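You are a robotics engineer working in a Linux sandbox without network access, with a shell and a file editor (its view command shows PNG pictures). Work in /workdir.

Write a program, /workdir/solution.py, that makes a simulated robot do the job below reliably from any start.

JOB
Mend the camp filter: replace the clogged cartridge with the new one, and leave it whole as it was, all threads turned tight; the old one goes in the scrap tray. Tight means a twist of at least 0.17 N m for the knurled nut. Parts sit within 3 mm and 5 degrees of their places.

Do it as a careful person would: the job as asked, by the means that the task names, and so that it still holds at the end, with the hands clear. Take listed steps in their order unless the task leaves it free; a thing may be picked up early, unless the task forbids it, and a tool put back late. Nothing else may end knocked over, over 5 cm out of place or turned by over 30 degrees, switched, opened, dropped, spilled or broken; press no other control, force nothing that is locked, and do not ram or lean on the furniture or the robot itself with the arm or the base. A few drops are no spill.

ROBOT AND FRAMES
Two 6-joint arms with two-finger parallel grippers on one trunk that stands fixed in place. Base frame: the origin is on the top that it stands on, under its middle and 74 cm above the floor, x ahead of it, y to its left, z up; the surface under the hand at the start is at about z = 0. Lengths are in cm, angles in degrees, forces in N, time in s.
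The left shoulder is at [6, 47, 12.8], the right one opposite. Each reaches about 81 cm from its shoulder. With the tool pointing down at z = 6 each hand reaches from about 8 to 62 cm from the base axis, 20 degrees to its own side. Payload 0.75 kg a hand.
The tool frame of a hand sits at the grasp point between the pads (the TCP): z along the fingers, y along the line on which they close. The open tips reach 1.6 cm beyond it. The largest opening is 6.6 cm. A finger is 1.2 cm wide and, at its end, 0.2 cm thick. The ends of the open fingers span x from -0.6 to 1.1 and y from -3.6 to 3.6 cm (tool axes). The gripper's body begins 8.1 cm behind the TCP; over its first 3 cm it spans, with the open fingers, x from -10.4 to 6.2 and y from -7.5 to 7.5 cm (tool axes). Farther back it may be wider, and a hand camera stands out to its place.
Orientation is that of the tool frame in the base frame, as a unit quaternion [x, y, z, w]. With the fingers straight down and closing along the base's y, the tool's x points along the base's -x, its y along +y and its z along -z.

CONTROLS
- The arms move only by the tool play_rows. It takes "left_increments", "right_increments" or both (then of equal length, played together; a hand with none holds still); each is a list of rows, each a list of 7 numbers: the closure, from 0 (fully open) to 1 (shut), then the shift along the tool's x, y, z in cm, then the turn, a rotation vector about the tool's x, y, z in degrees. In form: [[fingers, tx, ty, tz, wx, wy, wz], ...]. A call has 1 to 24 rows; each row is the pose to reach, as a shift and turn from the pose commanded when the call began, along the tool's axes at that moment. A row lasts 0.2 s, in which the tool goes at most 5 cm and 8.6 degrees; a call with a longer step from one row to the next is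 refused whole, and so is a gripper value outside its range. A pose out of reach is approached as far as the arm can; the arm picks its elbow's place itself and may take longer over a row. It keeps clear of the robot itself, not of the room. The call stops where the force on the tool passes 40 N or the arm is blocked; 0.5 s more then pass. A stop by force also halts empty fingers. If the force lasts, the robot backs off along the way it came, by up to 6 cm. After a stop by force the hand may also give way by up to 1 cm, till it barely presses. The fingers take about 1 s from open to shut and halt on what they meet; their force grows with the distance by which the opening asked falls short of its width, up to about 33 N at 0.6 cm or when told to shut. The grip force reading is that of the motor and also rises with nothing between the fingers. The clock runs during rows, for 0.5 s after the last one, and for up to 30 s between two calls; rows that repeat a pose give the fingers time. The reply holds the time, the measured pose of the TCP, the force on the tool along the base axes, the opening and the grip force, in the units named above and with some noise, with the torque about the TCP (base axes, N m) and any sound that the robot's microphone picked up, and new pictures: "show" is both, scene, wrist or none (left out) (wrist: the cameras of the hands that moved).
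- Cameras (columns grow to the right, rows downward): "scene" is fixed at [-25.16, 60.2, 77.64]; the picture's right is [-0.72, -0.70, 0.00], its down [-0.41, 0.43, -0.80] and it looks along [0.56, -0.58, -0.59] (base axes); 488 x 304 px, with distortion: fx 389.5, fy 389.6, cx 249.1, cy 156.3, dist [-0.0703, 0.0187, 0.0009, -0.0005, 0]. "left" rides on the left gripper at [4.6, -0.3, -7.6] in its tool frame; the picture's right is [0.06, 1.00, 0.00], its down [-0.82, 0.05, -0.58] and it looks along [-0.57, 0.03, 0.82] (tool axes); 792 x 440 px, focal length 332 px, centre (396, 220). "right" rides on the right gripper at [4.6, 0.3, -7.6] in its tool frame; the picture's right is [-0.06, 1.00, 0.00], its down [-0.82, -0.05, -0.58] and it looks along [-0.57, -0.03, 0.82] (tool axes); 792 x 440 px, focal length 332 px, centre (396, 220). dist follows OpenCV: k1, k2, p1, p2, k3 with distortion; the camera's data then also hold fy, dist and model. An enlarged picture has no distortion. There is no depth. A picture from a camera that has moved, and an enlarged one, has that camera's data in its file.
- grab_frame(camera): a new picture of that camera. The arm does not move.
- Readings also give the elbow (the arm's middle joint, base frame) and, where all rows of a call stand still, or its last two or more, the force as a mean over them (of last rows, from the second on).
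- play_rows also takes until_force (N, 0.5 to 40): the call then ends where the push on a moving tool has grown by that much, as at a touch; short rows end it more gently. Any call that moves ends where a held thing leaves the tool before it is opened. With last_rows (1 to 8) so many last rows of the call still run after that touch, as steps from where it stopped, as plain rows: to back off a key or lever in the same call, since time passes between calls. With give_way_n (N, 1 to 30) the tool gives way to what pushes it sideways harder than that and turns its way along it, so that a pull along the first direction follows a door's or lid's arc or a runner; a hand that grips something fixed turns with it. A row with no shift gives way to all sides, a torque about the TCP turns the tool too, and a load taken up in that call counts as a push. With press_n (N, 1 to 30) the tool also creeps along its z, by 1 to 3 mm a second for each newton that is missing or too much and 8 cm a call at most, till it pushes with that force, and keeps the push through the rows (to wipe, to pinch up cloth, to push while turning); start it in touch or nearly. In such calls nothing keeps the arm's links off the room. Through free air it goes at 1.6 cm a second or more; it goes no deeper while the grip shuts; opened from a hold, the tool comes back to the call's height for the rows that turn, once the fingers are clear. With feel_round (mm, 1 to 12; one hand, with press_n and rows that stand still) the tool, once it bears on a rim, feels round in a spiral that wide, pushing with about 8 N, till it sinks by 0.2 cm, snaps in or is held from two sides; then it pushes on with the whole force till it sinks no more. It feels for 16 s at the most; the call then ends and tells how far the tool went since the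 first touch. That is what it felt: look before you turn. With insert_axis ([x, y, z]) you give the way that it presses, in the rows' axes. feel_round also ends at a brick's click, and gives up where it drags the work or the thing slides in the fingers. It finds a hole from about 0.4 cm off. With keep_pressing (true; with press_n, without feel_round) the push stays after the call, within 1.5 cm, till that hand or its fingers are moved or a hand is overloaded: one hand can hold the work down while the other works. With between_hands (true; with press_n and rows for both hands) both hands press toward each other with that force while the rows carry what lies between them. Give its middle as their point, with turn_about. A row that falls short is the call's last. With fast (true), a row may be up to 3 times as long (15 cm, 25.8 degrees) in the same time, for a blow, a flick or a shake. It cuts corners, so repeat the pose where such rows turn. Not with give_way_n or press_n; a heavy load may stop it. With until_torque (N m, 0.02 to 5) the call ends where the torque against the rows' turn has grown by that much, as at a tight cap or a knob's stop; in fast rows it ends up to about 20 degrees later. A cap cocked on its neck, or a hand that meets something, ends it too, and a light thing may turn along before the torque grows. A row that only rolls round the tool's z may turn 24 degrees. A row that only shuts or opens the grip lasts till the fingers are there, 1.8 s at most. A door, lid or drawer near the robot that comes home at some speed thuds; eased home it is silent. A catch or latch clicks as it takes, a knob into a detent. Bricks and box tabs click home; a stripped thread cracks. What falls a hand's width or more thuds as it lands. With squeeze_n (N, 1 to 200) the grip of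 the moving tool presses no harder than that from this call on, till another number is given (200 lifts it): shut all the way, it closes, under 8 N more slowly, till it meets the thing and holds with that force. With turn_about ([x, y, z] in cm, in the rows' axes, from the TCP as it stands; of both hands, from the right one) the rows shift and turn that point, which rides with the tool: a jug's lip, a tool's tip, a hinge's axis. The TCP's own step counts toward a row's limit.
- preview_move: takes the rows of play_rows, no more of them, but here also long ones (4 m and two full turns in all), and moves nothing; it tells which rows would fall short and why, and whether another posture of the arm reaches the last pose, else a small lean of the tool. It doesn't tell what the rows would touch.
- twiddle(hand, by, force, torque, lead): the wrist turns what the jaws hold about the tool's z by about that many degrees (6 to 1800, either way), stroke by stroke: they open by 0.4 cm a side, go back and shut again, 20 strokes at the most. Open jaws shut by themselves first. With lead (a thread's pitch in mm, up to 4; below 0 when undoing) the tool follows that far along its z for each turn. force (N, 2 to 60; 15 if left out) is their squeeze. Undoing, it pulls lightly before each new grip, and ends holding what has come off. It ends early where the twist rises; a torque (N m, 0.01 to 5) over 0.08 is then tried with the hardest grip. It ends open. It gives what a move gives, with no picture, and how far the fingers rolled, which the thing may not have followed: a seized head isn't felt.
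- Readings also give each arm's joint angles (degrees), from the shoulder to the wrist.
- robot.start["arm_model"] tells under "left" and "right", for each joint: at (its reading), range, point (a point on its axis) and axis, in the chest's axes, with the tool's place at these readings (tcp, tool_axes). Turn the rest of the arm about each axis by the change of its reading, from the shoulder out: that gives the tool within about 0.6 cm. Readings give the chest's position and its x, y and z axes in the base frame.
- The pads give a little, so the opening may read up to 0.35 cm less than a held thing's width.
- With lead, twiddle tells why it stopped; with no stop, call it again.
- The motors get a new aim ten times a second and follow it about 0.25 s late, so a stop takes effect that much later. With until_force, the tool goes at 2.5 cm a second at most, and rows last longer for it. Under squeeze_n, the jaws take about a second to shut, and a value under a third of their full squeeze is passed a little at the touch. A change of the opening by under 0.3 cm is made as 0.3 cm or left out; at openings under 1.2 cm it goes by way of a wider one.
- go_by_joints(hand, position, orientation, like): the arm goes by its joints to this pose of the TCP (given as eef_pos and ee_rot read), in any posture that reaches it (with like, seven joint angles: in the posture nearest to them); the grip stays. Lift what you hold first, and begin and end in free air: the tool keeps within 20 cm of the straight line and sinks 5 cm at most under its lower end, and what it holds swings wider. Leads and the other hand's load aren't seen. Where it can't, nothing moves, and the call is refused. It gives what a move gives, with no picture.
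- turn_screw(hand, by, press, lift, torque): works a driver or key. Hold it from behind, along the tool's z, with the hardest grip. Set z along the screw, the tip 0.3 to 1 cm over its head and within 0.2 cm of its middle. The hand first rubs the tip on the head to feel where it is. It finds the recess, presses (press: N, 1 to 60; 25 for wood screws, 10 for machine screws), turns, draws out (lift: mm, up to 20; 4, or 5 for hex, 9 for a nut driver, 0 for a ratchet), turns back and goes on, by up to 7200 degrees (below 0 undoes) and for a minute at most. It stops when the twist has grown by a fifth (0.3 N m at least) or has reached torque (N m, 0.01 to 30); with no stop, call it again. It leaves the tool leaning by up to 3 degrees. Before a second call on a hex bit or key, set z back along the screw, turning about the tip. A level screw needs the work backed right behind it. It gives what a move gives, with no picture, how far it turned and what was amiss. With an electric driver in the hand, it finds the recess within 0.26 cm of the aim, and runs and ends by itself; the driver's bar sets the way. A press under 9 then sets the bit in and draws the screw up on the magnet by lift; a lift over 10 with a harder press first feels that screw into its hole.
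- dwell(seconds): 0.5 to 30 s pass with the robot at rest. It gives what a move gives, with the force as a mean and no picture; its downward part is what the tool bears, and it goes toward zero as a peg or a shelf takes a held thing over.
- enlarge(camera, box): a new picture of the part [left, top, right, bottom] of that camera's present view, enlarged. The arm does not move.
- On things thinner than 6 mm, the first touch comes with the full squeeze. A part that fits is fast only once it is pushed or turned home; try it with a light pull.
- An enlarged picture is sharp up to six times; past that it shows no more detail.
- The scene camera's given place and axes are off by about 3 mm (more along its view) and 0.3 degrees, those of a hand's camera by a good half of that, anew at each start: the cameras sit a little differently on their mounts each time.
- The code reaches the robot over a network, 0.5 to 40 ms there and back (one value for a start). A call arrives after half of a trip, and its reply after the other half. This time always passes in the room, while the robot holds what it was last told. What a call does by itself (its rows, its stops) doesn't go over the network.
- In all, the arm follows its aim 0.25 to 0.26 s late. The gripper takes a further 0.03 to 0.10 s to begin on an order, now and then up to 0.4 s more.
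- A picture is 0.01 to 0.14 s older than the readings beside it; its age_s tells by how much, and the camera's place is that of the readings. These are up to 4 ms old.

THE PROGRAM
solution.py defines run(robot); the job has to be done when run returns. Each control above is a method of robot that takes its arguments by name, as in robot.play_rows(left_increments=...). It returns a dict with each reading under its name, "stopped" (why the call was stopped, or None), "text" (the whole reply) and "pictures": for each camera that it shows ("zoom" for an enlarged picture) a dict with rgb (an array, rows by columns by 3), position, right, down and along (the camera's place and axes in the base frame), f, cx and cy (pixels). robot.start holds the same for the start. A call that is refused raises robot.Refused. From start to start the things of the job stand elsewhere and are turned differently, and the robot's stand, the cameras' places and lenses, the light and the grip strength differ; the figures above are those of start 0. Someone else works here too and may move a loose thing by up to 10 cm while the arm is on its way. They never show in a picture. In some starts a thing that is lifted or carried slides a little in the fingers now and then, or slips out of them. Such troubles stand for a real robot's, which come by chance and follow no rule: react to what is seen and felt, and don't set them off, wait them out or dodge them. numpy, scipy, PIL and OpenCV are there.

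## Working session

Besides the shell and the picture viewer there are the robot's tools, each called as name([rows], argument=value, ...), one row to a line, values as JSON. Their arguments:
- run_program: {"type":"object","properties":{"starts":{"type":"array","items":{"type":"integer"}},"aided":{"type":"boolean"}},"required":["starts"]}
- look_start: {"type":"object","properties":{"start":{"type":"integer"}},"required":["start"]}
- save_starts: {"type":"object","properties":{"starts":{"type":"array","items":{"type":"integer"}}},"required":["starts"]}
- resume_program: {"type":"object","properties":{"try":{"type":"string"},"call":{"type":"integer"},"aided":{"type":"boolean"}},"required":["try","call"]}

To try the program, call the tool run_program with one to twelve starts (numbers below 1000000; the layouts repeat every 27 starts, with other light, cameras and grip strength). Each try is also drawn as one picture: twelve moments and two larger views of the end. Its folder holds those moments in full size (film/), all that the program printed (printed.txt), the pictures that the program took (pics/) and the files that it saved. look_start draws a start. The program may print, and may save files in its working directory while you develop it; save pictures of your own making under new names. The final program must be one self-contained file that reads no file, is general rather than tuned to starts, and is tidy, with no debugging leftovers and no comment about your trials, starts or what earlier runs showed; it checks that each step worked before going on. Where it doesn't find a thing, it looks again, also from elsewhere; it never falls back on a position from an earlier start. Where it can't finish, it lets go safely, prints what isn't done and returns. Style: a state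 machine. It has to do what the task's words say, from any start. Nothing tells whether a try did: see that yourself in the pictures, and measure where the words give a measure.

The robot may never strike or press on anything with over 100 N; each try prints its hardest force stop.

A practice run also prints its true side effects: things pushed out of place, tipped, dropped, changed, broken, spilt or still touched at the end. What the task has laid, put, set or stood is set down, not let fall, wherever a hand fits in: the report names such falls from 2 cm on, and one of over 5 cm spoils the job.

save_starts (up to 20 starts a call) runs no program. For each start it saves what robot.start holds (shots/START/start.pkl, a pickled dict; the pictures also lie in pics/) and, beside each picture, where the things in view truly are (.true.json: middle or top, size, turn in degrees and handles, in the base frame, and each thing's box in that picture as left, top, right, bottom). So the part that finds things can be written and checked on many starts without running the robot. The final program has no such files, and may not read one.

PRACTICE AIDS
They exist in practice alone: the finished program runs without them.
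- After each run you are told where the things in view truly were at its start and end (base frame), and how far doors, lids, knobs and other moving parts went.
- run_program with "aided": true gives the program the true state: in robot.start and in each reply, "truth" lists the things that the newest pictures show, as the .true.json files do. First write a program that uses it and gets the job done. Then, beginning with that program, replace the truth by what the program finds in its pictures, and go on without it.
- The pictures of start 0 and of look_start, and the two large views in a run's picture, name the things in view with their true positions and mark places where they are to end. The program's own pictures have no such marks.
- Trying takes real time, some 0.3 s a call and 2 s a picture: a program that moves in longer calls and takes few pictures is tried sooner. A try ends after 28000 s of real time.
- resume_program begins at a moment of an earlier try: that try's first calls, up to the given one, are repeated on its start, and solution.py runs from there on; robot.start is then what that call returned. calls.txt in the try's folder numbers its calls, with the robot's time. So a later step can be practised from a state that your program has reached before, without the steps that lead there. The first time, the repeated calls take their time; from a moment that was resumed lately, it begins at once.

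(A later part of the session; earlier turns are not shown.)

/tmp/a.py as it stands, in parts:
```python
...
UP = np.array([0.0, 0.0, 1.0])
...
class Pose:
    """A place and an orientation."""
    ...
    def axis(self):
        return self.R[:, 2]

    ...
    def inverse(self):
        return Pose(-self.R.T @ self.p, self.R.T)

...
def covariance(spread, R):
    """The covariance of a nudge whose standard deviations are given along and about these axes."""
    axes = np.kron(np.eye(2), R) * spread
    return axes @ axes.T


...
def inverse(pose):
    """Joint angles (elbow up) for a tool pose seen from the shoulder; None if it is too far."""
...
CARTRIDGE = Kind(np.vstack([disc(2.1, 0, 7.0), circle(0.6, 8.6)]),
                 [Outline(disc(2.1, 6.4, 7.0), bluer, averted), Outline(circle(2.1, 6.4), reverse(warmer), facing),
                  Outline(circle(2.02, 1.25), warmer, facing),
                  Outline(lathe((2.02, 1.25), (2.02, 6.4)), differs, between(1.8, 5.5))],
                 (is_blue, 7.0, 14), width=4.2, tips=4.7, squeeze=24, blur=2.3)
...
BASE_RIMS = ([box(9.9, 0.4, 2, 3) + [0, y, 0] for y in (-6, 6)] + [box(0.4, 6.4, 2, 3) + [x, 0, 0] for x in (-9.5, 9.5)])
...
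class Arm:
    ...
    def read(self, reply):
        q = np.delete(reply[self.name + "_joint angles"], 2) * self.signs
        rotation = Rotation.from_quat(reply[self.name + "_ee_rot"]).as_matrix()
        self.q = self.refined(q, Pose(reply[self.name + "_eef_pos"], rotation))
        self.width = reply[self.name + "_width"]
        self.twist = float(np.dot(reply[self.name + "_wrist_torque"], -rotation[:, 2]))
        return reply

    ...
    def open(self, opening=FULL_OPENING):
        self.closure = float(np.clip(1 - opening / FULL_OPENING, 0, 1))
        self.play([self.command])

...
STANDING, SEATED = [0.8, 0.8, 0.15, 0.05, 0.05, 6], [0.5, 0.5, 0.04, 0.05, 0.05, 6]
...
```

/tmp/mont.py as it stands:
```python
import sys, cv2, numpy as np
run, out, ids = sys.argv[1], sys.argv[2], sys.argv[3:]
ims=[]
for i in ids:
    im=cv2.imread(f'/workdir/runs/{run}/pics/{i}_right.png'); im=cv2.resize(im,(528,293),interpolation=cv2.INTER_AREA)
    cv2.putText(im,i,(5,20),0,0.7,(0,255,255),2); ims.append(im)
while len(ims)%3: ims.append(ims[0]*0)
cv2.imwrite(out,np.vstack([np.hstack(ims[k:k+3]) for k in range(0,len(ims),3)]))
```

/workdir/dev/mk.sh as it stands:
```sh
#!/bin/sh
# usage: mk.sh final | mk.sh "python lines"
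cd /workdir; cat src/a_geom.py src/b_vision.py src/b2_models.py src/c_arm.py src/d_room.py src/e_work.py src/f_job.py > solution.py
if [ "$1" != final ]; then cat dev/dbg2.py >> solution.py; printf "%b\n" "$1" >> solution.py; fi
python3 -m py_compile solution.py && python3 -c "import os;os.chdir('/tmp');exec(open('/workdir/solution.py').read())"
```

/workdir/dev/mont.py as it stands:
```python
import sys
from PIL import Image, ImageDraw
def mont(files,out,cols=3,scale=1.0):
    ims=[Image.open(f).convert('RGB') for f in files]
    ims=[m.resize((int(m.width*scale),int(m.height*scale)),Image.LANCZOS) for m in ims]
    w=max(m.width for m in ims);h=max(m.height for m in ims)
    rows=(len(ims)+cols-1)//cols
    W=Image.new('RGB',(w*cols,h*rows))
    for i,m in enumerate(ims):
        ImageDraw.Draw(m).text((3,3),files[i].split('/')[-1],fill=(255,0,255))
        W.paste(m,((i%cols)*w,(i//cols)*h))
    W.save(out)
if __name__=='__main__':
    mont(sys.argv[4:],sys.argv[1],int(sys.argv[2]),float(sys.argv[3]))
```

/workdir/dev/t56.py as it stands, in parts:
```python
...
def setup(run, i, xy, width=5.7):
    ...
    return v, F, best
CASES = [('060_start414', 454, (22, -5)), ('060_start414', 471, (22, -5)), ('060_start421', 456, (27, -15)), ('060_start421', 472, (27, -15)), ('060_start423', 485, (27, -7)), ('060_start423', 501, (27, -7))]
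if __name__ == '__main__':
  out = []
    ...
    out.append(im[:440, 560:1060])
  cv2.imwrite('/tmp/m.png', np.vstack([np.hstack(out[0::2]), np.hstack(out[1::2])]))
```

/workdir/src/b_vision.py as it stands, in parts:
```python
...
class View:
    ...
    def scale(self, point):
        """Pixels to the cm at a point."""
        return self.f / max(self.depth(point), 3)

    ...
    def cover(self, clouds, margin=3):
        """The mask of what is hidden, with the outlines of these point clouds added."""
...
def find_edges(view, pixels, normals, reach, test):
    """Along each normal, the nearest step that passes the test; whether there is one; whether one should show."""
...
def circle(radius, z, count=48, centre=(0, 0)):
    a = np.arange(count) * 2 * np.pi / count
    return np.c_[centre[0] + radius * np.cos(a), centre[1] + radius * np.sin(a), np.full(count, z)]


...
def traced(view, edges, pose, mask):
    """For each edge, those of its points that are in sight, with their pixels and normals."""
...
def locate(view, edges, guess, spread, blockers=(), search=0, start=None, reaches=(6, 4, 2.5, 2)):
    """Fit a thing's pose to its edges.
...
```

```bash
cd /workdir && sed -i 's/return (blueness(c) < 0.04) \& (c.sum(-1) > 0.6/return (blueness(c) < 0.06) \& (c.sum(-1) > 0.6/' src/b_vision.py && grep -n "def is_white" -A2 src/b_vision.py && dev/mk.sh final && cp solution.py /tmp/a.py && cp final_v4.py solution.py && cat > dev/t59.py <<'E'
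import sys
src=open('/workdir/dev/t56.py').read(); exec(src[:src.index("if __name__")])
out=[]
for run,i,xy,w in [('060_start413',447,(32,-13),4.1),('060_start413',449,(32,-13),4.1),('060_start413',458,(32,-13),4.1),('060_start413',461,(32,-13),5.7),('060_start413',478,(32,-13),6.6),('060_start414',451,(22,-5),4.1)]:
    v,F,b=setup(run,i,xy,w); rims=[F(r) for r in BASE_RIMS]; best=None
    for z in (3.8,4.5,5.2,6):
        P=F@Pose([0,0,z])
        s=locate(v,CARTRIDGE.edges,P,covariance([.4,.4,.4,3,3,.03] if w<5 else np.multiply(SEATED,[1,1,1,1,1,.01]),P.R),rims,int(np.clip(0.5*v.scale(P(7*UP)),14,45)))
        L=F.inverse()@s.pose; print(run,i,'base %d %.2f'%(b.matched,b.share),'from z',z,s.matched,s.expected,'%.2f'%s.share,L.p,L.axis[:2]*57.3)
        if best is None or s.matched>best.matched: best=s
        if w>5: break
    im=cv2.resize(np.clip(v.image[...,::-1],0,255).astype(np.uint8),None,fx=1.6,fy=1.6)
    for e,pts,px,n in traced(v,CARTRIDGE.edges,best.pose,v.cover(rims)):
        seen,found,due=find_edges(v,px,n,3,e.test)
        for q,f,d in zip(px,found,due): cv2.circle(im,tuple((1.6*q).astype(int)),1,(0,255,0) if f else (0,0,255) if d else (0,255,255),-1)
    out.append(im[:440,400:900])
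cv2.imwrite('/tmp/m.png',np.vstack([np.hstack(out[:3]),np.hstack(out[3:])]))
E
python3 dev/t59.py /tmp/a.py; echo OLD; python3 dev/t59.py /workdir/final_v4.py | grep " 458\| 449"; python3 dev/t59.py /tmp/a.py >/dev/null; sed -n 400,416p runs/060_start413/calls.txt | tr '\n' ';'; echo;  sed -n 381,408p runs/060_start414/calls.txt | tr '\n' ';'
```

```text
115:def is_white(c):
116-    return (blueness(c) < 0.06) & (c.sum(-1) > 0.6 * TABLE_COLOUR.sum())
117-
060_start413 447 base 209 0.56 from z 3.8 141 149 0.95 [-0.13  0.05  6.82] [ 4.67 -0.77]
060_start413 447 base 209 0.56 from z 4.5 143 150 0.95 [-0.13  0.04  6.82] [ 4.67 -0.77]
060_start413 447 base 209 0.56 from z 5.2 144 150 0.96 [-0.13  0.04  6.82] [ 4.67 -0.76]
060_start413 447 base 209 0.56 from z 6 118 151 0.78 [-0.14  0.07  7.15] [ 4.33 -0.49]
060_start413 449 base 308 0.79 from z 3.8 141 148 0.95 [-0.16  0.03  5.72] [ 1.16 -0.41]
060_start413 449 base 308 0.79 from z 4.5 141 148 0.95 [-0.16  0.03  5.72] [ 1.16 -0.42]
060_start413 449 base 308 0.79 from z 5.2 141 148 0.95 [-0.16  0.03  5.72] [ 1.17 -0.41]
060_start413 449 base 308 0.79 from z 6 141 148 0.95 [-0.16  0.04  5.73] [ 1.15 -0.42]
060_start413 458 base 239 0.78 from z 3.8 133 142 0.94 [-0.07  0.11  3.66] [ 1.86 -0.07]
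060_start413 458 base 239 0.78 from z 4.5 119 147 0.81 [-0.09  0.14  4.02] [1.51 0.21]
060_start413 458 base 239 0.78 from z 5.2 117 145 0.81 [-0.1   0.15  4.05] [1.5  0.25]
060_start413 458 base 239 0.78 from z 6 119 145 0.82 [-0.1   0.15  4.06] [1.48 0.25]
060_start413 461 base 416 0.91 from z 3.8 13 99 0.13 [0.86 0.26 3.81] [ 0. -0.]
060_start413 478 base 418 0.97 from z 3.8 4 88 0.05 [ 0.09 -0.23  3.86] [0.01 0.  ]
060_start414 451 base 217 0.79 from z 3.8 150 154 0.97 [-0.09  0.1   3.64] [1.56 0.37]
060_start414 451 base 217 0.79 from z 4.5 123 149 0.83 [-0.11  0.12  3.93] [1.25 0.64]
060_start414 451 base 217 0.79 from z 5.2 123 148 0.83 [-0.11  0.12  3.93] [1.25 0.64]
060_start414 451 base 217 0.79 from z 6 123 150 0.82 [-0.11  0.12  3.94] [1.25 0.67]
OLD
060_start413 449 base 308 0.79 from z 3.8 136 148 0.92 [-0.16  0.04  5.73] [ 1.15 -0.43]
060_start413 449 base 308 0.79 from z 4.5 136 148 0.92 [-0.16  0.03  5.72] [ 1.16 -0.42]
060_start413 449 base 308 0.79 from z 5.2 136 148 0.92 [-0.16  0.03  5.73] [ 1.16 -0.41]
060_start413 449 base 308 0.79 from z 6 136 148 0.92 [-0.16  0.04  5.73] [ 1.15 -0.43]
060_start413 458 base 239 0.78 from z 3.8 130 142 0.92 [-0.07  0.11  3.66] [ 1.87 -0.07]
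060_start413 458 base 239 0.78 from z 4.5 111 145 0.77 [-0.1   0.14  4.05] [1.51 0.25]
060_start413 458 base 239 0.78 from z 5.2 114 145 0.79 [-0.1   0.15  4.06] [1.49 0.25]
060_start413 458 base 239 0.78 from z 6 48 155 0.31 [-0.39  0.25  5.49] [ 1.66 -0.14]
400 529.1 s play_rows;401 529.1 s grab_frame;402 530.3 s play_rows;403 530.3 s grab_frame;404 531.1 s play_rows;405 532.2 s play_rows;406 533.3 s play_rows;407 534.4 s play_rows;408 535.3 s play_rows;409 536.4 s play_rows;410 537.5 s play_rows;411 538.3 s play_rows;412 538.3 s grab_frame;413 539.3 s play_rows;414 541.2 s play_rows;415 541.2 s grab_frame;416 542.0 s play_rows;
381 505.5 s play_rows;382 505.5 s grab_frame;383 506.7 s play_rows;384 506.7 s grab_frame;385 507.6 s play_rows;386 508.6 s play_rows;387 509.7 s play_rows;388 510.6 s play_rows;389 511.5 s play_rows;390 513.4 s play_rows;391 515.3 s play_rows;392 516.4 s play_rows;393 517.5 s play_rows;394 518.6 s play_rows;395 519.4 s play_rows;396 520.5 s play_rows;397 525.8 s play_rows;398 530.9 s play_rows;399 531.6 s play_rows;400 532.8 s play_rows;401 533.9 s play_rows;402 535.0 s play_rows;403 535.7 s play_rows;404 535.7 s grab_frame;405 536.9 s play_rows;406 538.8 s play_rows;407 538.8 s grab_frame;408 539.6 s play_rows;
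```

View /tmp/m.png

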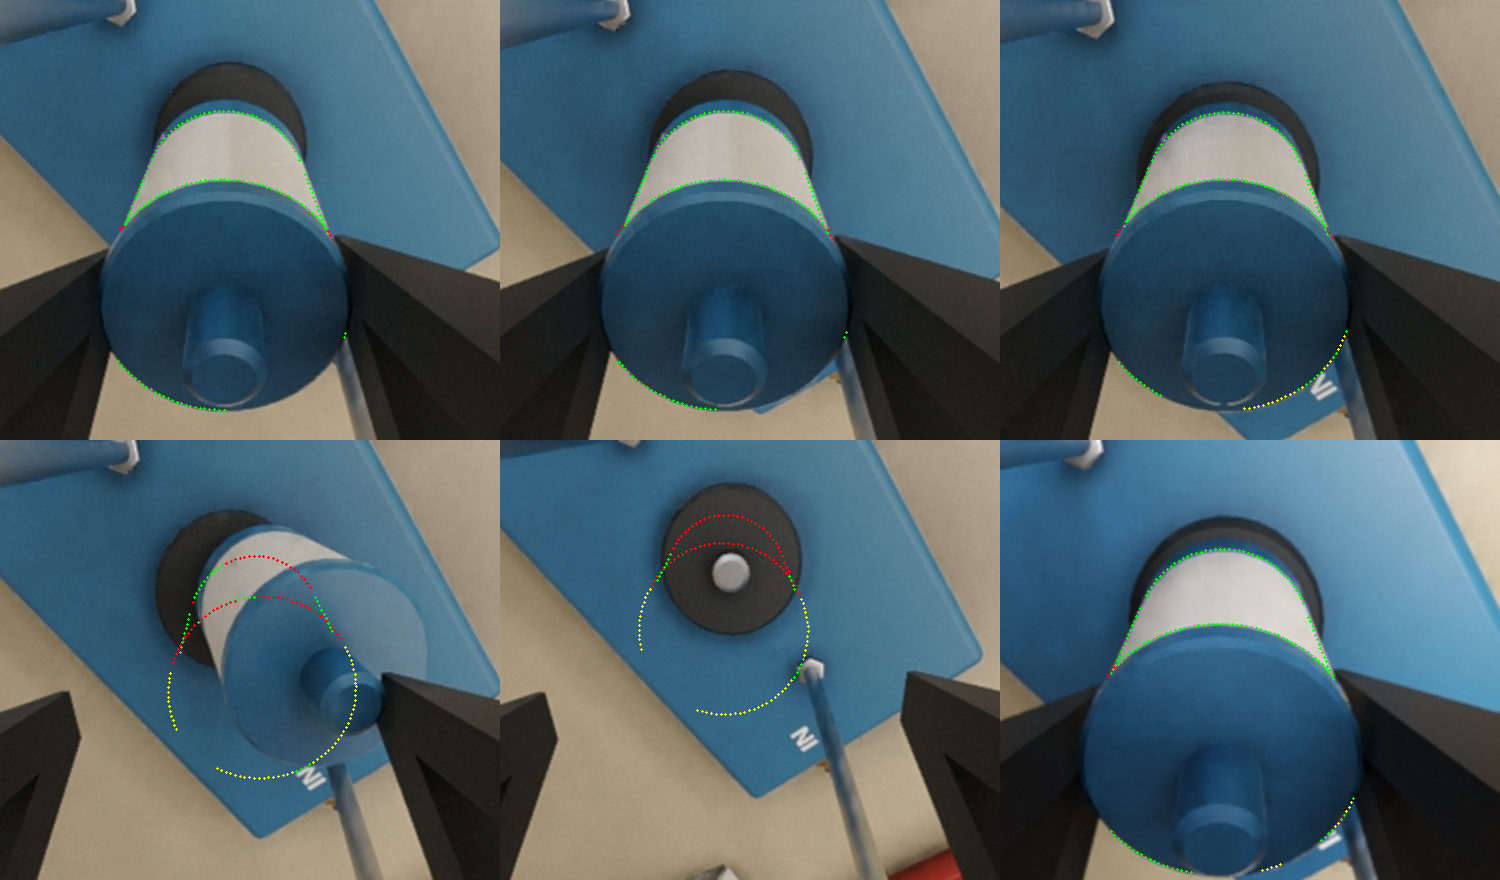

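```bash
cd /workdir && dev/mk.sh final && cp solution.py final_v5.py && awk 'length>130' solution.py | wc -l; diff final_v4.py final_v5.py; python3 dev/t56.py /workdir/final_v5.py | grep -v edge
```

```text
0
280a281,284
> def is_white(c):
>     return (blueness(c) < 0.06) & (c.sum(-1) > 0.6 * TABLE_COLOUR.sum())
> 
> 
321c325
<     return np.where(blueness(inside) < -0.015, gain, 0)
---
>     return np.where((blueness(inside) < -0.015) | is_white(inside), gain, 0)
1278c1282,1283
<         return np.median(blueness(view.colours(view.project(pose(circle(0.2, 3.3, 6)))[None]))) < -0.07
---
>         hole = np.median(view.colours(view.project(pose(circle(0.2, 3.3, 6)))[None])[0], axis=0)
>         return blueness(hole) < -0.07 and hole.sum() > 0.4 * TABLE_COLOUR.sum()
060_start414 454 gain [1.27 1.33 1.35] base 388 0.92 cart 76 104 0.73 [-0.11 -0.    3.85]
060_start414 471 gain [1.27 1.33 1.35] base 419 0.96 cart 46 86 0.53 [-0.06  0.03  3.83]
060_start421 456 gain [1.08 1.08 1.13] base 389 0.89 cart 50 95 0.53 [0.02 0.01 3.85]
060_start421 472 gain [1.08 1.08 1.13] base 409 0.97 cart 67 83 0.81 [-0.09  0.06  3.84]
060_start423 485 gain [1.21 1.2  1.25] base 414 0.97 cart 84 97 0.87 [-0.09  0.02  3.85]
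060_start423 501 gain [1.21 1.2  1.25] base 371 0.97 cart 57 82 0.70 [-0.06  0.04  3.82]
```

run_program(starts=[414,421,423,424,425,426,427,428,429,430,431,432], aided=false)

```text
start 414: the program ran to its end; ended at 1081 s after 849 calls; force stops 0; side effects: none; picture: runs/061_start414/film.png
truly, at the start (base frame, cm): new cartridge middle [13.2, -23.1, 4.3], turned -78.0 degrees; carbon block middle [22.0, -5.0, 13.2], turned -90.0 degrees; strainer disc middle [22.0, -5.0, 14.5], turned -90.0 degrees; filter dome middle [22.0, -5.0, 10.0], turned -90.0 degrees; yoke bar middle [22.0, -5.0, 17.5], turned -90.0 degrees; knurled nut middle [22.0, 0.2, 18.8], turned -90.0 degrees; knurled nut middle [22.0, -10.2, 18.8], turned -90.0 degrees; clogged cartridge middle [22.0, -5.0, 8.1], turned -90.0 degrees; scrap top [23.0, 22.0, 0.4], turned -90.0 degrees; filter base middle [22.0, -5.0, 9.4], turned -90.0 degrees; filter leaflet middle [41.9, 27.9, 13.3], turned -93.0 degrees; scrap tray middle [23.0, 22.0, 1.3], turned -90.0 degrees
truly, at the end (base frame, cm): new cartridge middle [22.2, -5.2, 8.1], turned -118.0 degrees; carbon block middle [22.3, -5.2, 13.2], turned -92.0 degrees; strainer disc middle [22.3, -5.2, 14.5], turned -92.0 degrees; filter dome middle [22.2, -5.3, 10.0], turned -93.0 degrees; yoke bar middle [22.2, -5.2, 17.5], turned -92.0 degrees; knurled nut middle [22.4, 0.0, 18.9], turned 166.0 degrees; knurled nut middle [22.0, -10.4, 18.8], turned 79.0 degrees; clogged cartridge middle [23.2, 22.3, 4.7], turned -156.0 degrees; scrap top [23.0, 22.0, 0.4], turned -90.0 degrees; filter leaflet middle [41.9, 27.9, 13.3], turned -93.0 degrees; scrap tray middle [23.0, 22.0, 1.3], turned -90.0 degrees
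Setback: the right arm was stopped: stopped in row 5 (right hand): the held thing left the tool; the commanded pose is now the measured one

start 421: the program ran to its end; ended at 1124 s after 882 calls; force stops 0; side effects: none; picture: runs/061_start421/film.png
truly, at the start (base frame, cm): new cartridge middle [9.1, -29.6, 4.3], turned 118.0 degrees; carbon block middle [27.0, -15.0, 13.2], turned -90.0 degrees; strainer disc middle [27.0, -15.0, 14.5], turned -90.0 degrees; filter dome middle [27.0, -15.0, 10.0], turned -90.0 degrees; yoke bar middle [27.0, -15.0, 17.5], turned -90.0 degrees; knurled nut middle [27.0, -9.8, 18.8], turned -90.0 degrees; knurled nut middle [27.0, -20.2, 18.8], turned -90.0 degrees; clogged cartridge middle [27.0, -15.0, 8.1], turned -90.0 degrees; scrap top [28.0, 12.0, 0.4], turned -90.0 degrees; filter base middle [27.0, -15.0, 9.4], turned -90.0 degrees
truly, at the end (base frame, cm): new cartridge middle [26.8, -14.8, 8.1], turned 90.0 degrees; seal ring middle [26.8, -14.8, 11.2], turned -86.0 degrees; strainer disc middle [26.7, -14.8, 14.5], turned -92.0 degrees; filter dome middle [26.6, -14.8, 10.0], turned -92.0 degrees; yoke bar middle [26.7, -14.8, 17.5], turned -91.0 degrees; knurled nut middle [26.8, -9.6, 18.9], turned 173.0 degrees; knurled nut middle [26.7, -20.0, 18.8], turned 45.0 degrees; clogged cartridge middle [27.9, 12.2, 4.7], turned -177.0 degrees; filter base middle [26.7, -14.8, 9.4], turned -91.0 degrees
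Setback: the seal ring did not go all the way down

start 423: the program ran to its end; ended at 1047 s after 802 calls; force stops 1, the hardest at 40 N; side effects: wf nut0 on the floor; wf base was pushed out of place; picture: runs/061_start423/film.png
truly, at the start (base frame, cm): new cartridge middle [17.1, -7.7, 4.3], turned -5.0 degrees; carbon block middle [27.0, 0.0, 13.2], turned -90.0 degrees; strainer disc middle [27.0, 0.0, 14.5], turned -90.0 degrees; filter dome middle [27.0, 0.0, 10.0], turned -90.0 degrees; yoke bar middle [27.0, 0.0, 17.5], turned -90.0 degrees; knurled nut middle [27.0, 5.2, 18.8], turned -90.0 degrees; knurled nut middle [27.0, -5.2, 18.8], turned -90.0 degrees; clogged cartridge middle [27.0, 0.0, 8.1], turned -90.0 degrees; scrap top [28.0, 27.0, 0.4], turned -90.0 degrees; scrap tray middle [28.0, 27.0, 1.3], turned -90.0 degrees; filter leaflet middle [55.8, 16.3, 13.3], turned -95.0 degrees; filter base middle [27.0, 0.0, 9.4], turned -90.0 degrees
truly, at the end (base frame, cm): strainer disc middle [27.0, -9.0, 14.5], turned -100.0 degrees; filter dome middle [27.0, -8.9, 10.0], turned -99.0 degrees; yoke bar middle [27.0, -8.9, 17.5], turned -98.0 degrees; knurled nut middle [26.3, -14.0, 19.4], turned -149.0 degrees; clogged cartridge middle [27.6, 27.2, 4.7], turned -55.0 degrees; scrap top [28.0, 27.0, 0.4], turned -90.0 degrees; scrap tray middle [28.0, 27.0, 1.3], turned -90.0 degrees
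Setback: the right arm was stopped: stopped in row 4 (right hand): the force on the tool passed its limit at 40 N (the readings are from after the stop); the commanded pose is now the measured one
Setback: the filter is not where it was
Setback: the filter is not where it was
Setback: the filter is not where it was
Not done: the near nut is not tight
Not done: the far nut is not tight
Not done: the filter is not back where it stood

start 424: the program ran to its end; ended at 1167 s after 875 calls; force stops 0; side effects: none; picture: runs/061_start424/film.png
truly, at the start (base frame, cm): new cartridge middle [24.4, -13.5, 4.3], turned -130.0 degrees; carbon block middle [37.0, -5.0, 13.2], turned -90.0 degrees; strainer disc middle [37.0, -5.0, 14.5], turned -90.0 degrees; filter dome middle [37.0, -5.0, 10.0], turned -90.0 degrees; yoke bar middle [37.0, -5.0, 17.5], turned -90.0 degrees; knurled nut middle [37.0, 0.2, 18.8], turned -90.0 degrees; knurled nut middle [37.0, -10.2, 18.8], turned -90.0 degrees; clogged cartridge middle [37.0, -5.0, 8.1], turned -90.0 degrees; scrap top [38.0, 22.0, 0.4], turned -90.0 degrees; filter base middle [37.0, -5.0, 9.4], turned -90.0 degrees; scrap tray middle [38.0, 22.0, 1.3], turned -90.0 degrees; filter leaflet middle [63.1, 20.3, 13.3], turned -87.0 degrees
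truly, at the end (base frame, cm): new cartridge middle [38.0, -5.5, 8.1], turned 133.0 degrees; carbon block middle [38.1, -5.5, 13.2], turned -90.0 degrees; strainer disc middle [38.1, -5.5, 14.5], turned -91.0 degrees; filter dome middle [38.0, -5.5, 10.0], turned -92.0 degrees; yoke bar middle [38.1, -5.4, 17.5], turned -92.0 degrees; knurled nut middle [38.2, -0.2, 18.9], turned 175.0 degrees; knurled nut middle [37.9, -10.6, 18.8], turned 47.0 degrees; clogged cartridge middle [37.7, 22.1, 4.7], turned -53.0 degrees; scrap top [38.0, 22.0, 0.4], turned -90.0 degrees; scrap tray middle [38.0, 22.0, 1.3], turned -90.0 degrees

start 425: the program ran to its end; ended at 1181 s after 935 calls; force stops 0; side effects: none; picture: runs/061_start425/film.png
truly, at the start (base frame, cm): new cartridge middle [48.8, -18.1, 4.3], turned -131.0 degrees; carbon block middle [37.0, 5.0, 13.2], turned -90.0 degrees; strainer disc middle [37.0, 5.0, 14.5], turned -90.0 degrees; filter dome middle [37.0, 5.0, 10.0], turned -90.0 degrees; yoke bar middle [37.0, 5.0, 17.5], turned -90.0 degrees; knurled nut middle [37.0, 10.2, 18.8], turned -90.0 degrees; knurled nut middle [37.0, -0.2, 18.8], turned -90.0 degrees; clogged cartridge middle [37.0, 5.0, 8.1], turned -90.0 degrees; scrap top [38.0, 32.0, 0.4], turned -90.0 degrees; filter base middle [37.0, 5.0, 9.4], turned -90.0 degrees; scrap tray middle [38.0, 32.0, 1.3], turned -90.0 degrees; filter leaflet middle [56.7, 28.3, 13.3], turned -95.0 degrees
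truly, at the end (base frame, cm): new cartridge middle [38.6, 4.6, 8.1], turned -117.0 degrees; carbon block middle [38.6, 4.6, 13.2], turned -93.0 degrees; strainer disc middle [38.6, 4.6, 14.5], turned -93.0 degrees; filter dome middle [38.6, 4.6, 10.0], turned -93.0 degrees; yoke bar middle [38.6, 4.6, 17.5], turned -92.0 degrees; knurled nut middle [38.8, 9.8, 18.9], turned 172.0 degrees; knurled nut middle [38.4, -0.6, 18.8], turned 64.0 degrees; clogged cartridge middle [37.6, 31.8, 4.7], turned -20.0 degrees; scrap top [38.1, 32.0, 0.4], turned -90.0 degrees; scrap tray middle [38.1, 32.0, 1.3], turned -90.0 degrees; filter leaflet middle [58.1, 32.7, 13.3], turned -101.0 degrees
Setback: the right arm was stopped: stopped in row 6 (right hand): the held thing left the tool; the commanded pose is now the measured one
Setback: the right arm was stopped: stopped in row 1 (right hand): the held thing left the tool; the commanded pose is now the measured one

start 426: the program ran to its end; ended at 1115 s after 863 calls; force stops 0; side effects: none; picture: runs/061_start426/film.png
truly, at the start (base frame, cm): new cartridge middle [14.8, -7.4, 4.3], turned -96.0 degrees; carbon block middle [27.0, 5.0, 13.2], turned -90.0 degrees; strainer disc middle [27.0, 5.0, 14.5], turned -90.0 degrees; filter dome middle [27.0, 5.0, 10.0], turned -90.0 degrees; yoke bar middle [27.0, 5.0, 17.5], turned -90.0 degrees; knurled nut middle [27.0, 10.2, 18.8], turned -90.0 degrees; knurled nut middle [27.0, -0.2, 18.8], turned -90.0 degrees; clogged cartridge middle [27.0, 5.0, 8.1], turned -90.0 degrees; scrap top [28.0, 32.0, 0.4], turned -90.0 degrees; scrap tray middle [28.0, 32.0, 1.3], turned -90.0 degrees; filter leaflet middle [50.0, 31.9, 13.3],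 turned -86.0 degrees; filter base middle [27.0, 5.0, 9.4], turned -90.0 degrees
truly, at the end (base frame, cm): new cartridge middle [28.1, 5.1, 8.1], turned -27.0 degrees; carbon block middle [28.2, 5.1, 13.2], turned -111.0 degrees; strainer disc middle [28.2, 5.1, 14.5], turned -111.0 degrees; filter dome middle [28.0, 5.1, 10.0], turned -91.0 degrees; yoke bar middle [28.1, 5.1, 17.5], turned -91.0 degrees; knurled nut middle [28.1, 10.3, 18.9], turned 177.0 degrees; knurled nut middle [28.0, -0.1, 18.8], turned 70.0 degrees; clogged cartridge middle [27.7, 32.1, 4.7], turned -27.0 degrees; filter leaflet middle [50.0, 31.9, 13.3], turned -86.0 degrees; scrap tray middle [28.0, 32.0, 1.3], turned -90.0 degrees

start 427: the program ran to its end; ended at 1167 s after 937 calls; force stops 0; side effects: none; picture: runs/061_start427/film.png
truly, at the start (base frame, cm): new cartridge middle [45.3, -18.9, 4.3], turned -64.0 degrees; seal ring middle [32.0, -5.0, 11.2], turned -90.0 degrees; carbon block middle [32.0, -5.0, 13.2], turned -90.0 degrees; strainer disc middle [32.0, -5.0, 14.5], turned -90.0 degrees; filter dome middle [32.0, -5.0, 10.0], turned -90.0 degrees; yoke bar middle [32.0, -5.0, 17.5], turned -90.0 degrees; knurled nut middle [32.0, 0.2, 18.8], turned -90.0 degrees; knurled nut middle [32.0, -10.2, 18.8], turned -90.0 degrees; clogged cartridge middle [32.0, -5.0, 8.1], turned -90.0 degrees; scrap top [33.0, 22.0, 0.4], turned -90.0 degrees; filter base middle [32.0, -5.0, 9.4], turned -90.0 degrees; scrap tray middle [33.0, 22.0, 1.3], turned -90.0 degrees; filter leaflet middle [57.0, 8.1, 13.3], turned -85.0 degrees
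truly, at the end (base frame, cm): new cartridge middle [31.9, -4.6, 8.1], turned -4.0 degrees; seal ring middle [31.9, -4.5, 11.2], turned -91.0 degrees; carbon block middle [31.9, -4.5, 13.2], turned -92.0 degrees; strainer disc middle [31.9, -4.5, 14.5], turned -91.0 degrees; filter dome middle [31.9, -4.5, 10.0], turned -94.0 degrees; yoke bar middle [31.9, -4.5, 17.5], turned -91.0 degrees; knurled nut middle [32.0, 0.6, 18.9], turned -170.0 degrees; knurled nut middle [31.7, -9.8, 18.8], turned 17.0 degrees; clogged cartridge middle [32.8, 22.1, 4.7], turned -36.0 degrees; scrap top [33.0, 22.0, 0.4], turned -90.0 degrees; scrap tray middle [33.0, 22.0, 1.3], turned -90.0 degrees
Setback: the right arm was stopped: stopped in row 1 (right hand): the held thing left the tool; the commanded pose is now the measured one

start 428: the program ran to its end; ended at 1158 s after 915 calls; force stops 0; side effects: none; picture: runs/061_start428/film.png
truly, at the start (base frame, cm): new cartridge middle [23.3, -17.7, 4.3], turned -155.0 degrees; carbon block middle [27.0, 0.0, 13.2], turned -90.0 degrees; strainer disc middle [27.0, 0.0, 14.5], turned -90.0 degrees; filter dome middle [27.0, 0.0, 10.0], turned -90.0 degrees; yoke bar middle [27.0, 0.0, 17.5], turned -90.0 degrees; knurled nut middle [27.0, 5.2, 18.8], turned -90.0 degrees; knurled nut middle [27.0, -5.2, 18.8], turned -90.0 degrees; clogged cartridge middle [27.0, 0.0, 8.1], turned -90.0 degrees; scrap top [28.0, 27.0, 0.4], turned -90.0 degrees; filter base middle [27.0, 0.0, 9.4], turned -90.0 degrees; scrap tray middle [28.0, 27.0, 1.3], turned -90.0 degrees; filter leaflet middle [56.1, 29.8, 13.3], turned -83.0 degrees
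truly, at the end (base frame, cm): new cartridge middle [27.7, -0.2, 8.1], turned 135.0 degrees; carbon block middle [27.6, -0.2, 13.2], turned -91.0 degrees; strainer disc middle [27.6, -0.1, 14.5], turned -89.0 degrees; filter dome middle [27.6, -0.1, 10.0], turned -91.0 degrees; yoke bar middle [27.7, -0.1, 17.5], turned -91.0 degrees; knurled nut middle [27.7, 5.1, 18.9], turned 163.0 degrees; knurled nut middle [27.6, -5.3, 18.8], turned 50.0 degrees; clogged cartridge middle [28.0, 26.9, 4.7], turned -32.0 degrees; scrap top [28.0, 27.0, 0.4], turned -90.0 degrees; scrap tray middle [28.0, 27.0, 1.3], turned -90.0 degrees; filter leaflet middle [56.1, 29.8, 13.3], turned -83.0 degrees
Setback: the left arm was stopped: stopped in row 5 (left hand): the held thing left the tool; the commanded pose is now the measured one

start 429: the program ran to its end; ended at 1039 s after 827 calls; force stops 0; side effects: none; picture: runs/061_start429/film.png
truly, at the start (base frame, cm): new cartridge middle [16.2, -9.1, 4.3], turned 71.0 degrees; carbon block middle [32.0, -5.0, 13.2], turned -90.0 degrees; strainer disc middle [32.0, -5.0, 14.5], turned -90.0 degrees; filter dome middle [32.0, -5.0, 10.0], turned -90.0 degrees; yoke bar middle [32.0, -5.0, 17.5], turned -90.0 degrees; knurled nut middle [32.0, 0.2, 18.8], turned -90.0 degrees; knurled nut middle [32.0, -10.2, 18.8], turned -90.0 degrees; clogged cartridge middle [32.0, -5.0, 8.1], turned -90.0 degrees; scrap top [33.0, 22.0, 0.4], turned -90.0 degrees; filter base middle [32.0, -5.0, 9.4], turned -90.0 degrees; scrap tray middle [33.0, 22.0, 1.3], turned -90.0 degrees; filter leaflet middle [57.5, 27.7, 13.3], turned -74.0 degrees
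truly, at the end (base frame, cm): new cartridge middle [32.4, -5.1, 8.1], turned 52.0 degrees; carbon block middle [32.5, -5.1, 13.2], turned -91.0 degrees; strainer disc middle [32.6, -5.1, 14.5], turned -91.0 degrees; filter dome middle [32.4, -5.1, 10.0], turned -92.0 degrees; yoke bar middle [32.4, -5.0, 17.5], turned -91.0 degrees; knurled nut middle [32.5, 0.1, 18.9], turned 178.0 degrees; knurled nut middle [32.4, -10.3, 18.8], turned 70.0 degrees; clogged cartridge middle [33.1, 21.9, 4.7], turned -37.0 degrees; scrap tray middle [33.0, 22.0, 1.3], turned -90.0 degrees; filter leaflet middle [57.5, 27.7, 13.3], turned -74.0 degrees

start 430: the program ran to its end; ended at 1089 s after 851 calls; force stops 0; side effects: none; picture: runs/061_start430/film.png
truly, at the start (base frame, cm): new cartridge middle [32.1, -14.6, 4.3], turned 177.0 degrees; carbon block middle [27.0, 5.0, 13.2], turned -90.0 degrees; strainer disc middle [27.0, 5.0, 14.5], turned -90.0 degrees; filter dome middle [27.0, 5.0, 10.0], turned -90.0 degrees; yoke bar middle [27.0, 5.0, 17.5], turned -90.0 degrees; knurled nut middle [27.0, 10.2, 18.8], turned -90.0 degrees; knurled nut middle [27.0, -0.2, 18.8], turned -90.0 degrees; clogged cartridge middle [27.0, 5.0, 8.1], turned -90.0 degrees; scrap top [28.0, 32.0, 0.4], turned -90.0 degrees; filter base middle [27.0, 5.0, 9.4], turned -90.0 degrees; scrap tray middle [28.0, 32.0, 1.3], turned -90.0 degrees; filter leaflet middle [53.3, 34.8, 13.3], turned -106.0 degrees
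truly, at the end (base frame, cm): new cartridge middle [28.7, 5.0, 8.1], turned 179.0 degrees; carbon block middle [28.7, 4.9, 13.2], turned -91.0 degrees; strainer disc middle [28.8, 5.0, 14.5], turned -91.0 degrees; filter dome middle [28.7, 5.0, 10.0], turned -92.0 degrees; yoke bar middle [28.6, 5.0, 17.5], turned -92.0 degrees; knurled nut middle [28.8, 10.2, 18.9], turned 176.0 degrees; knurled nut middle [28.5, -0.2, 18.8], turned 54.0 degrees; clogged cartridge middle [27.9, 32.0, 4.7], turned -7.0 degrees; scrap top [28.0, 32.0, 0.4], turned -90.0 degrees; scrap tray middle [28.0, 32.0, 1.3], turned -90.0 degrees; filter leaflet middle [53.3, 34.8, 13.3], turned -106.0 degrees

start 431: the program ran to its end; ended at 1146 s after 886 calls; force stops 0; side effects: none; picture: runs/061_start431/film.png
truly, at the start (base frame, cm): new cartridge middle [24.1, -17.2, 4.3], turned 161.0 degrees; carbon block middle [37.0, -10.0, 13.2], turned -90.0 degrees; strainer disc middle [37.0, -10.0, 14.5], turned -90.0 degrees; filter dome middle [37.0, -10.0, 10.0], turned -90.0 degrees; yoke bar middle [37.0, -10.0, 17.5], turned -90.0 degrees; knurled nut middle [37.0, -4.8, 18.8], turned -90.0 degrees; knurled nut middle [37.0, -15.2, 18.8], turned -90.0 degrees; clogged cartridge middle [37.0, -10.0, 8.1], turned -90.0 degrees; scrap top [38.0, 17.0, 0.4], turned -90.0 degrees; filter base middle [37.0, -10.0, 9.4], turned -90.0 degrees; scrap tray middle [38.0, 17.0, 1.3], turned -90.0 degrees
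truly, at the end (base frame, cm): new cartridge middle [37.0, -10.6, 8.1], turned 38.0 degrees; carbon block middle [37.0, -10.6, 13.2], turned -134.0 degrees; strainer disc middle [37.0, -10.6, 14.5], turned -134.0 degrees; filter dome middle [37.0, -10.6, 10.0], turned -92.0 degrees; yoke bar middle [37.0, -10.5, 17.5], turned -91.0 degrees; knurled nut middle [37.1, -5.3, 18.9], turned 152.0 degrees; knurled nut middle [36.9, -15.7, 18.8], turned 19.0 degrees; clogged cartridge middle [38.0, 16.9, 4.7], turned -58.0 degrees; scrap top [38.0, 17.0, 0.4], turned -90.0 degrees; scrap tray middle [38.0, 17.0, 1.3], turned -90.0 degrees

start 432: the program ran to its end; ended at 1018 s after 791 calls; force stops 0; side effects: none; picture: runs/061_start432/film.png
truly, at the start (base frame, cm): new cartridge middle [27.3, -34.5, 4.3], turned -44.0 degrees; carbon block middle [22.0, -10.0, 13.2], turned -90.0 degrees; strainer disc middle [22.0, -10.0, 14.5], turned -90.0 degrees; filter dome middle [22.0, -10.0, 10.0], turned -90.0 degrees; yoke bar middle [22.0, -10.0, 17.5], turned -90.0 degrees; knurled nut middle [22.0, -4.8, 18.8], turned -90.0 degrees; knurled nut middle [22.0, -15.2, 18.8], turned -90.0 degrees; clogged cartridge middle [22.0, -10.0, 8.1], turned -90.0 degrees; scrap top [23.0, 17.0, 0.4], turned -90.0 degrees; filter base middle [22.0, -10.0, 9.4], turned -90.0 degrees; scrap tray middle [23.0, 17.0, 1.3], turned -90.0 degrees
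truly, at the end (base frame, cm): new cartridge middle [22.3, -10.4, 8.1], turned -19.0 degrees; carbon block middle [22.3, -10.5, 13.2], turned -92.0 degrees; strainer disc middle [22.3, -10.4, 14.5], turned -93.0 degrees; filter dome middle [22.4, -10.4, 10.0], turned -92.0 degrees; yoke bar middle [22.2, -10.4, 17.5], turned -92.0 degrees; knurled nut middle [22.4, -5.1, 18.9], turned -177.0 degrees; knurled nut middle [22.1, -15.5, 18.8], turned 80.0 degrees; clogged cartridge middle [23.2, 17.2, 4.7], turned -27.0 degrees; scrap top [23.0, 17.0, 0.4], turned -90.0 degrees; scrap tray middle [23.0, 17.0, 1.3], turned -90.0 degrees
```

```bash
cd /workdir; python3 - <<'E'
import os
for run in ['061_start423']:
    calls=[l.split() for l in open(f'/workdir/runs/{run}/calls.txt')]
    pics=sorted((f for f in os.listdir(f'/workdir/runs/{run}/pics') if f.endswith('png') and not f.startswith('000')), key=lambda f:int(f.split('_')[0]))
    g=[c for c in calls if c[3] in('grab_frame','enlarge')]
    print(run,len(g),len(pics),' '.join(f'{c[0]}:{p[:-10]}' for c,p in list(zip(g,pics))[-42:]))
    print('; '.join(f'{c[0]} {c[1]} {c[3][:4]}' for c in calls[655:760]))
E
ls runs/061_start423/film
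```

```text
061_start423 174 174 577:629 581:633 583:635 587:639 589:641 592:644 596:648 599:651 601:653 603:655 620:673 623:676 627:680 631:684 633:686 638:692 640:694 643:697 645:699 647:701 663:717 667:722 669:724 673:728 675:730 679:734 681:736 685:740 697:752 699:754 712:768 715:771 728:784 731:787 744:801 747:804 761:818 764:821 775:833 778:836 789:847 792:850
656 850.9 play; 657 853.7 play; 658 854.5 play; 659 855.4 play; 660 856.3 play; 661 857.1 go_b; 662 862.2 play; 663 862.3 grab; 664 863.0 play; 665 864.1 play; 666 866.5 play; 667 866.5 grab; 668 868.1 play; 669 868.1 grab; 670 869.1 play; 671 870.8 play; 672 872.1 play; 673 872.2 grab; 674 874.5 play; 675 874.6 grab; 676 879.9 play; 677 884.7 play; 678 885.6 play; 679 885.6 grab; 680 886.8 play; 681 886.9 grab; 682 887.7 play; 683 888.6 play; 684 890.5 play; 685 890.6 grab; 686 892.6 play; 687 894.5 play; 688 896.5 play; 689 898.4 play; 690 899.7 play; 691 902.1 play; 692 902.8 play; 693 904.1 play; 694 905.5 play; 695 906.8 play; 696 907.7 play; 697 907.8 grab; 698 908.7 play; 699 908.7 grab; 700 910.7 play; 701 912.6 play; 702 914.6 play; 703 916.5 play; 704 918.4 play; 705 920.2 play; 706 922.5 play; 707 923.2 play; 708 924.6 play; 709 925.9 play; 710 927.2 play; 711 928.4 play; 712 928.4 grab; 713 929.2 play; 714 931.1 play; 715 931.2 grab; 716 933.3 play; 717 935.2 play; 718 937.2 play; 719 939.1 play; 720 941.0 play; 721 942.8 play; 722 945.3 play; 723 946.0 play; 724 947.4 play; 725 948.7 play; 726 950.0 play; 727 951.0 play; 728 951.0 grab; 729 951.9 play; 730 953.8 play; 731 953.9 grab; 732 956.0 play; 733 957.9 play; 734 959.8 play; 735 961.8 play; 736 963.7 play; 737 965.2 play; 738 967.6 play; 739 968.3 play; 740 969.6 play; 741 971.0 play; 742 972.4 play; 743 973.5 play; 744 973.6 grab; 745 974.5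 play; 746 976.4 play; 747 976.4 grab; 748 978.5 play; 749 980.5 play; 750 982.4 play; 751 984.0 play; 752 984.7 play; 753 985.6 play; 754 987.6 play; 755 988.3 go_b; 756 989.1 play; 757 990.0 play; 758 991.9 play; 759 992.7 go_b; 760 997.8 play
00_0s.png
01_34s.png
02_72s.png
03_128s.png
04_182s.png
05_253s.png
06_352s.png
07_486s.png
08_633s.png
09_781s.png
10_913s.png
11_1047s.png
```

View /workdir/runs/061_start423/film.png

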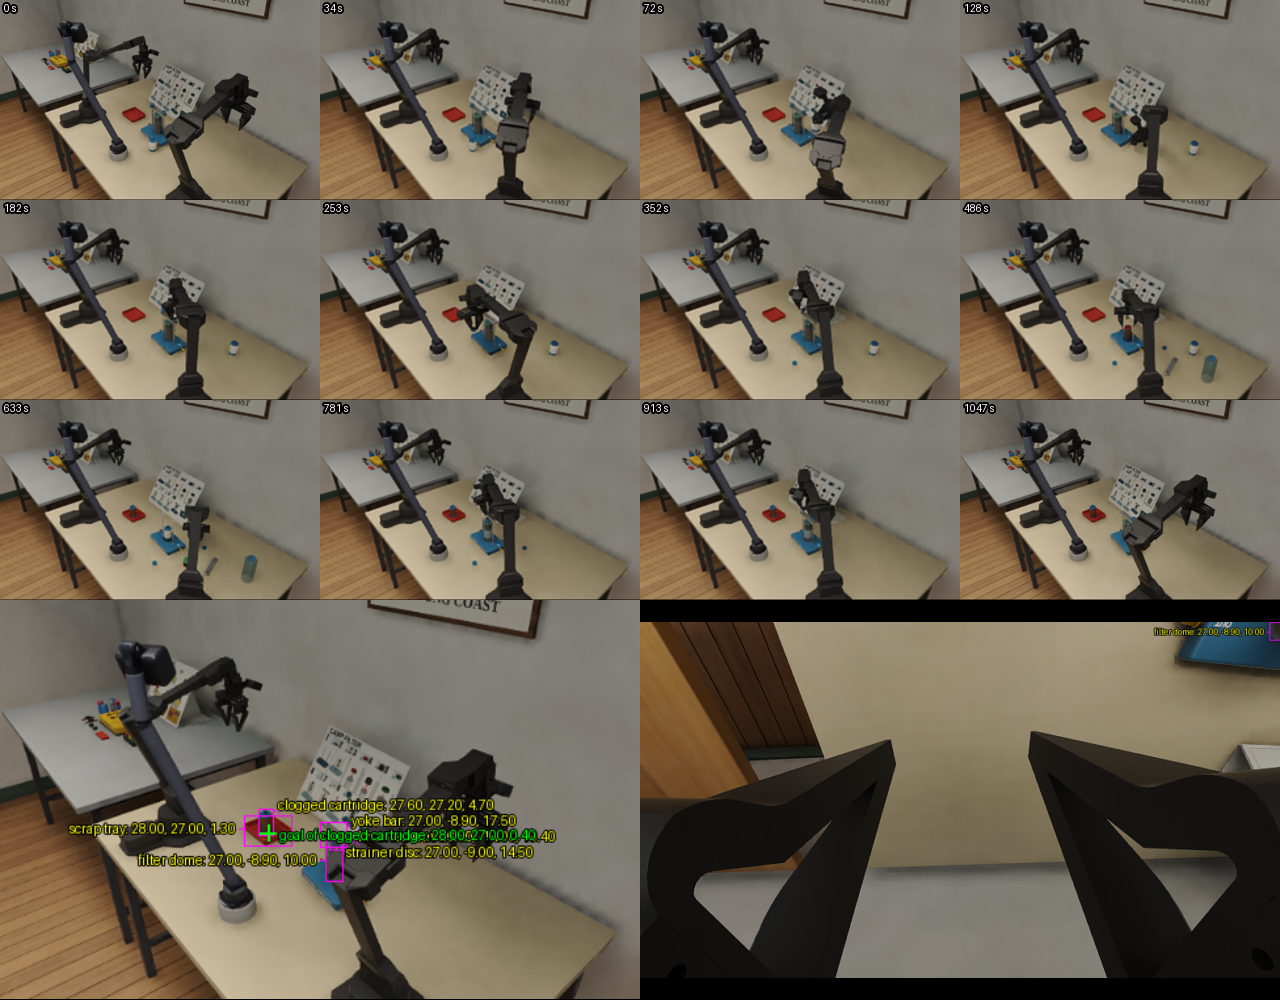

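View /workdir/runs/061_start425/film.png

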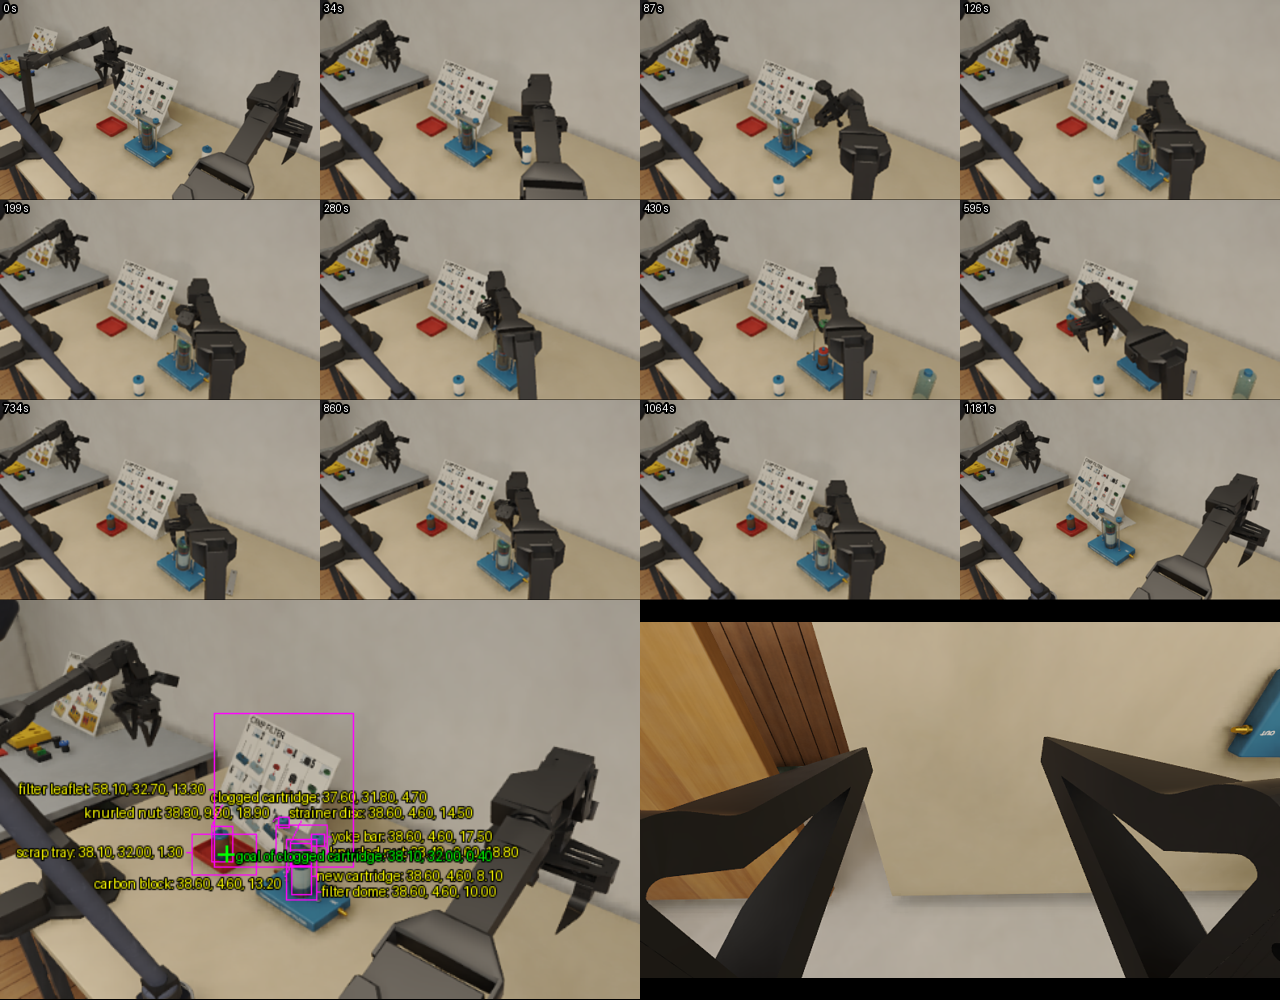

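```bash
cd /workdir && python3 /tmp/mont.py 061_start423 /tmp/m.png 734 736 740 752 754 768 771 787 801 804 818 821 && python3 - <<'E'
import os
for run in ['061_start425']:
    calls=[l.split() for l in open(f'/workdir/runs/{run}/calls.txt')]
    pics=sorted((f for f in os.listdir(f'/workdir/runs/{run}/pics') if f.endswith('png') and not f.startswith('000')), key=lambda f:int(f.split('_')[0]))
    g=[c for c in calls if c[3] in('grab_frame','enlarge')]
    print(run,len(g),len(pics),' '.join(f'{c[0]}@{c[1]}:{p[:-10]}' for c,p in list(zip(g,pics))[-18:]))
import cv2, numpy as np
fs=sorted(os.listdir('/workdir/runs/061_start425/film'))
ims=[cv2.imread('/workdir/runs/061_start425/film/'+f) for f in fs]; print(fs, ims[0].shape)
ims=[cv2.resize(i,(640,400))[90:330,150:450] for i in ims]
cv2.imwrite('/tmp/m2.png',np.vstack([np.hstack(ims[k:k+4]) for k in (0,4,8)]))
E
```

```text
061_start425 195 195 780@981.6:837 788@993.9:845 795@1004.6:852 805@1019.2:863 808@1022.7:866 817@1036.9:875 825@1049.4:883 834@1061.9:892 841@1072.3:900 849@1083.7:908 861@1098.5:920 864@1102.2:923 893@1126.7:953 896@1130.2:956 919@1151.4:979 923@1157.6:983 925@1159.6:985 934@1177.7:994
['00_0s.png', '01_34s.png', '02_87s.png', '03_126s.png', '04_199s.png', '05_280s.png', '06_430s.png', '07_595s.png', '08_734s.png', '09_860s.png', '10_1064s.png', '11_1181s.png'] (400, 640, 3)
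```

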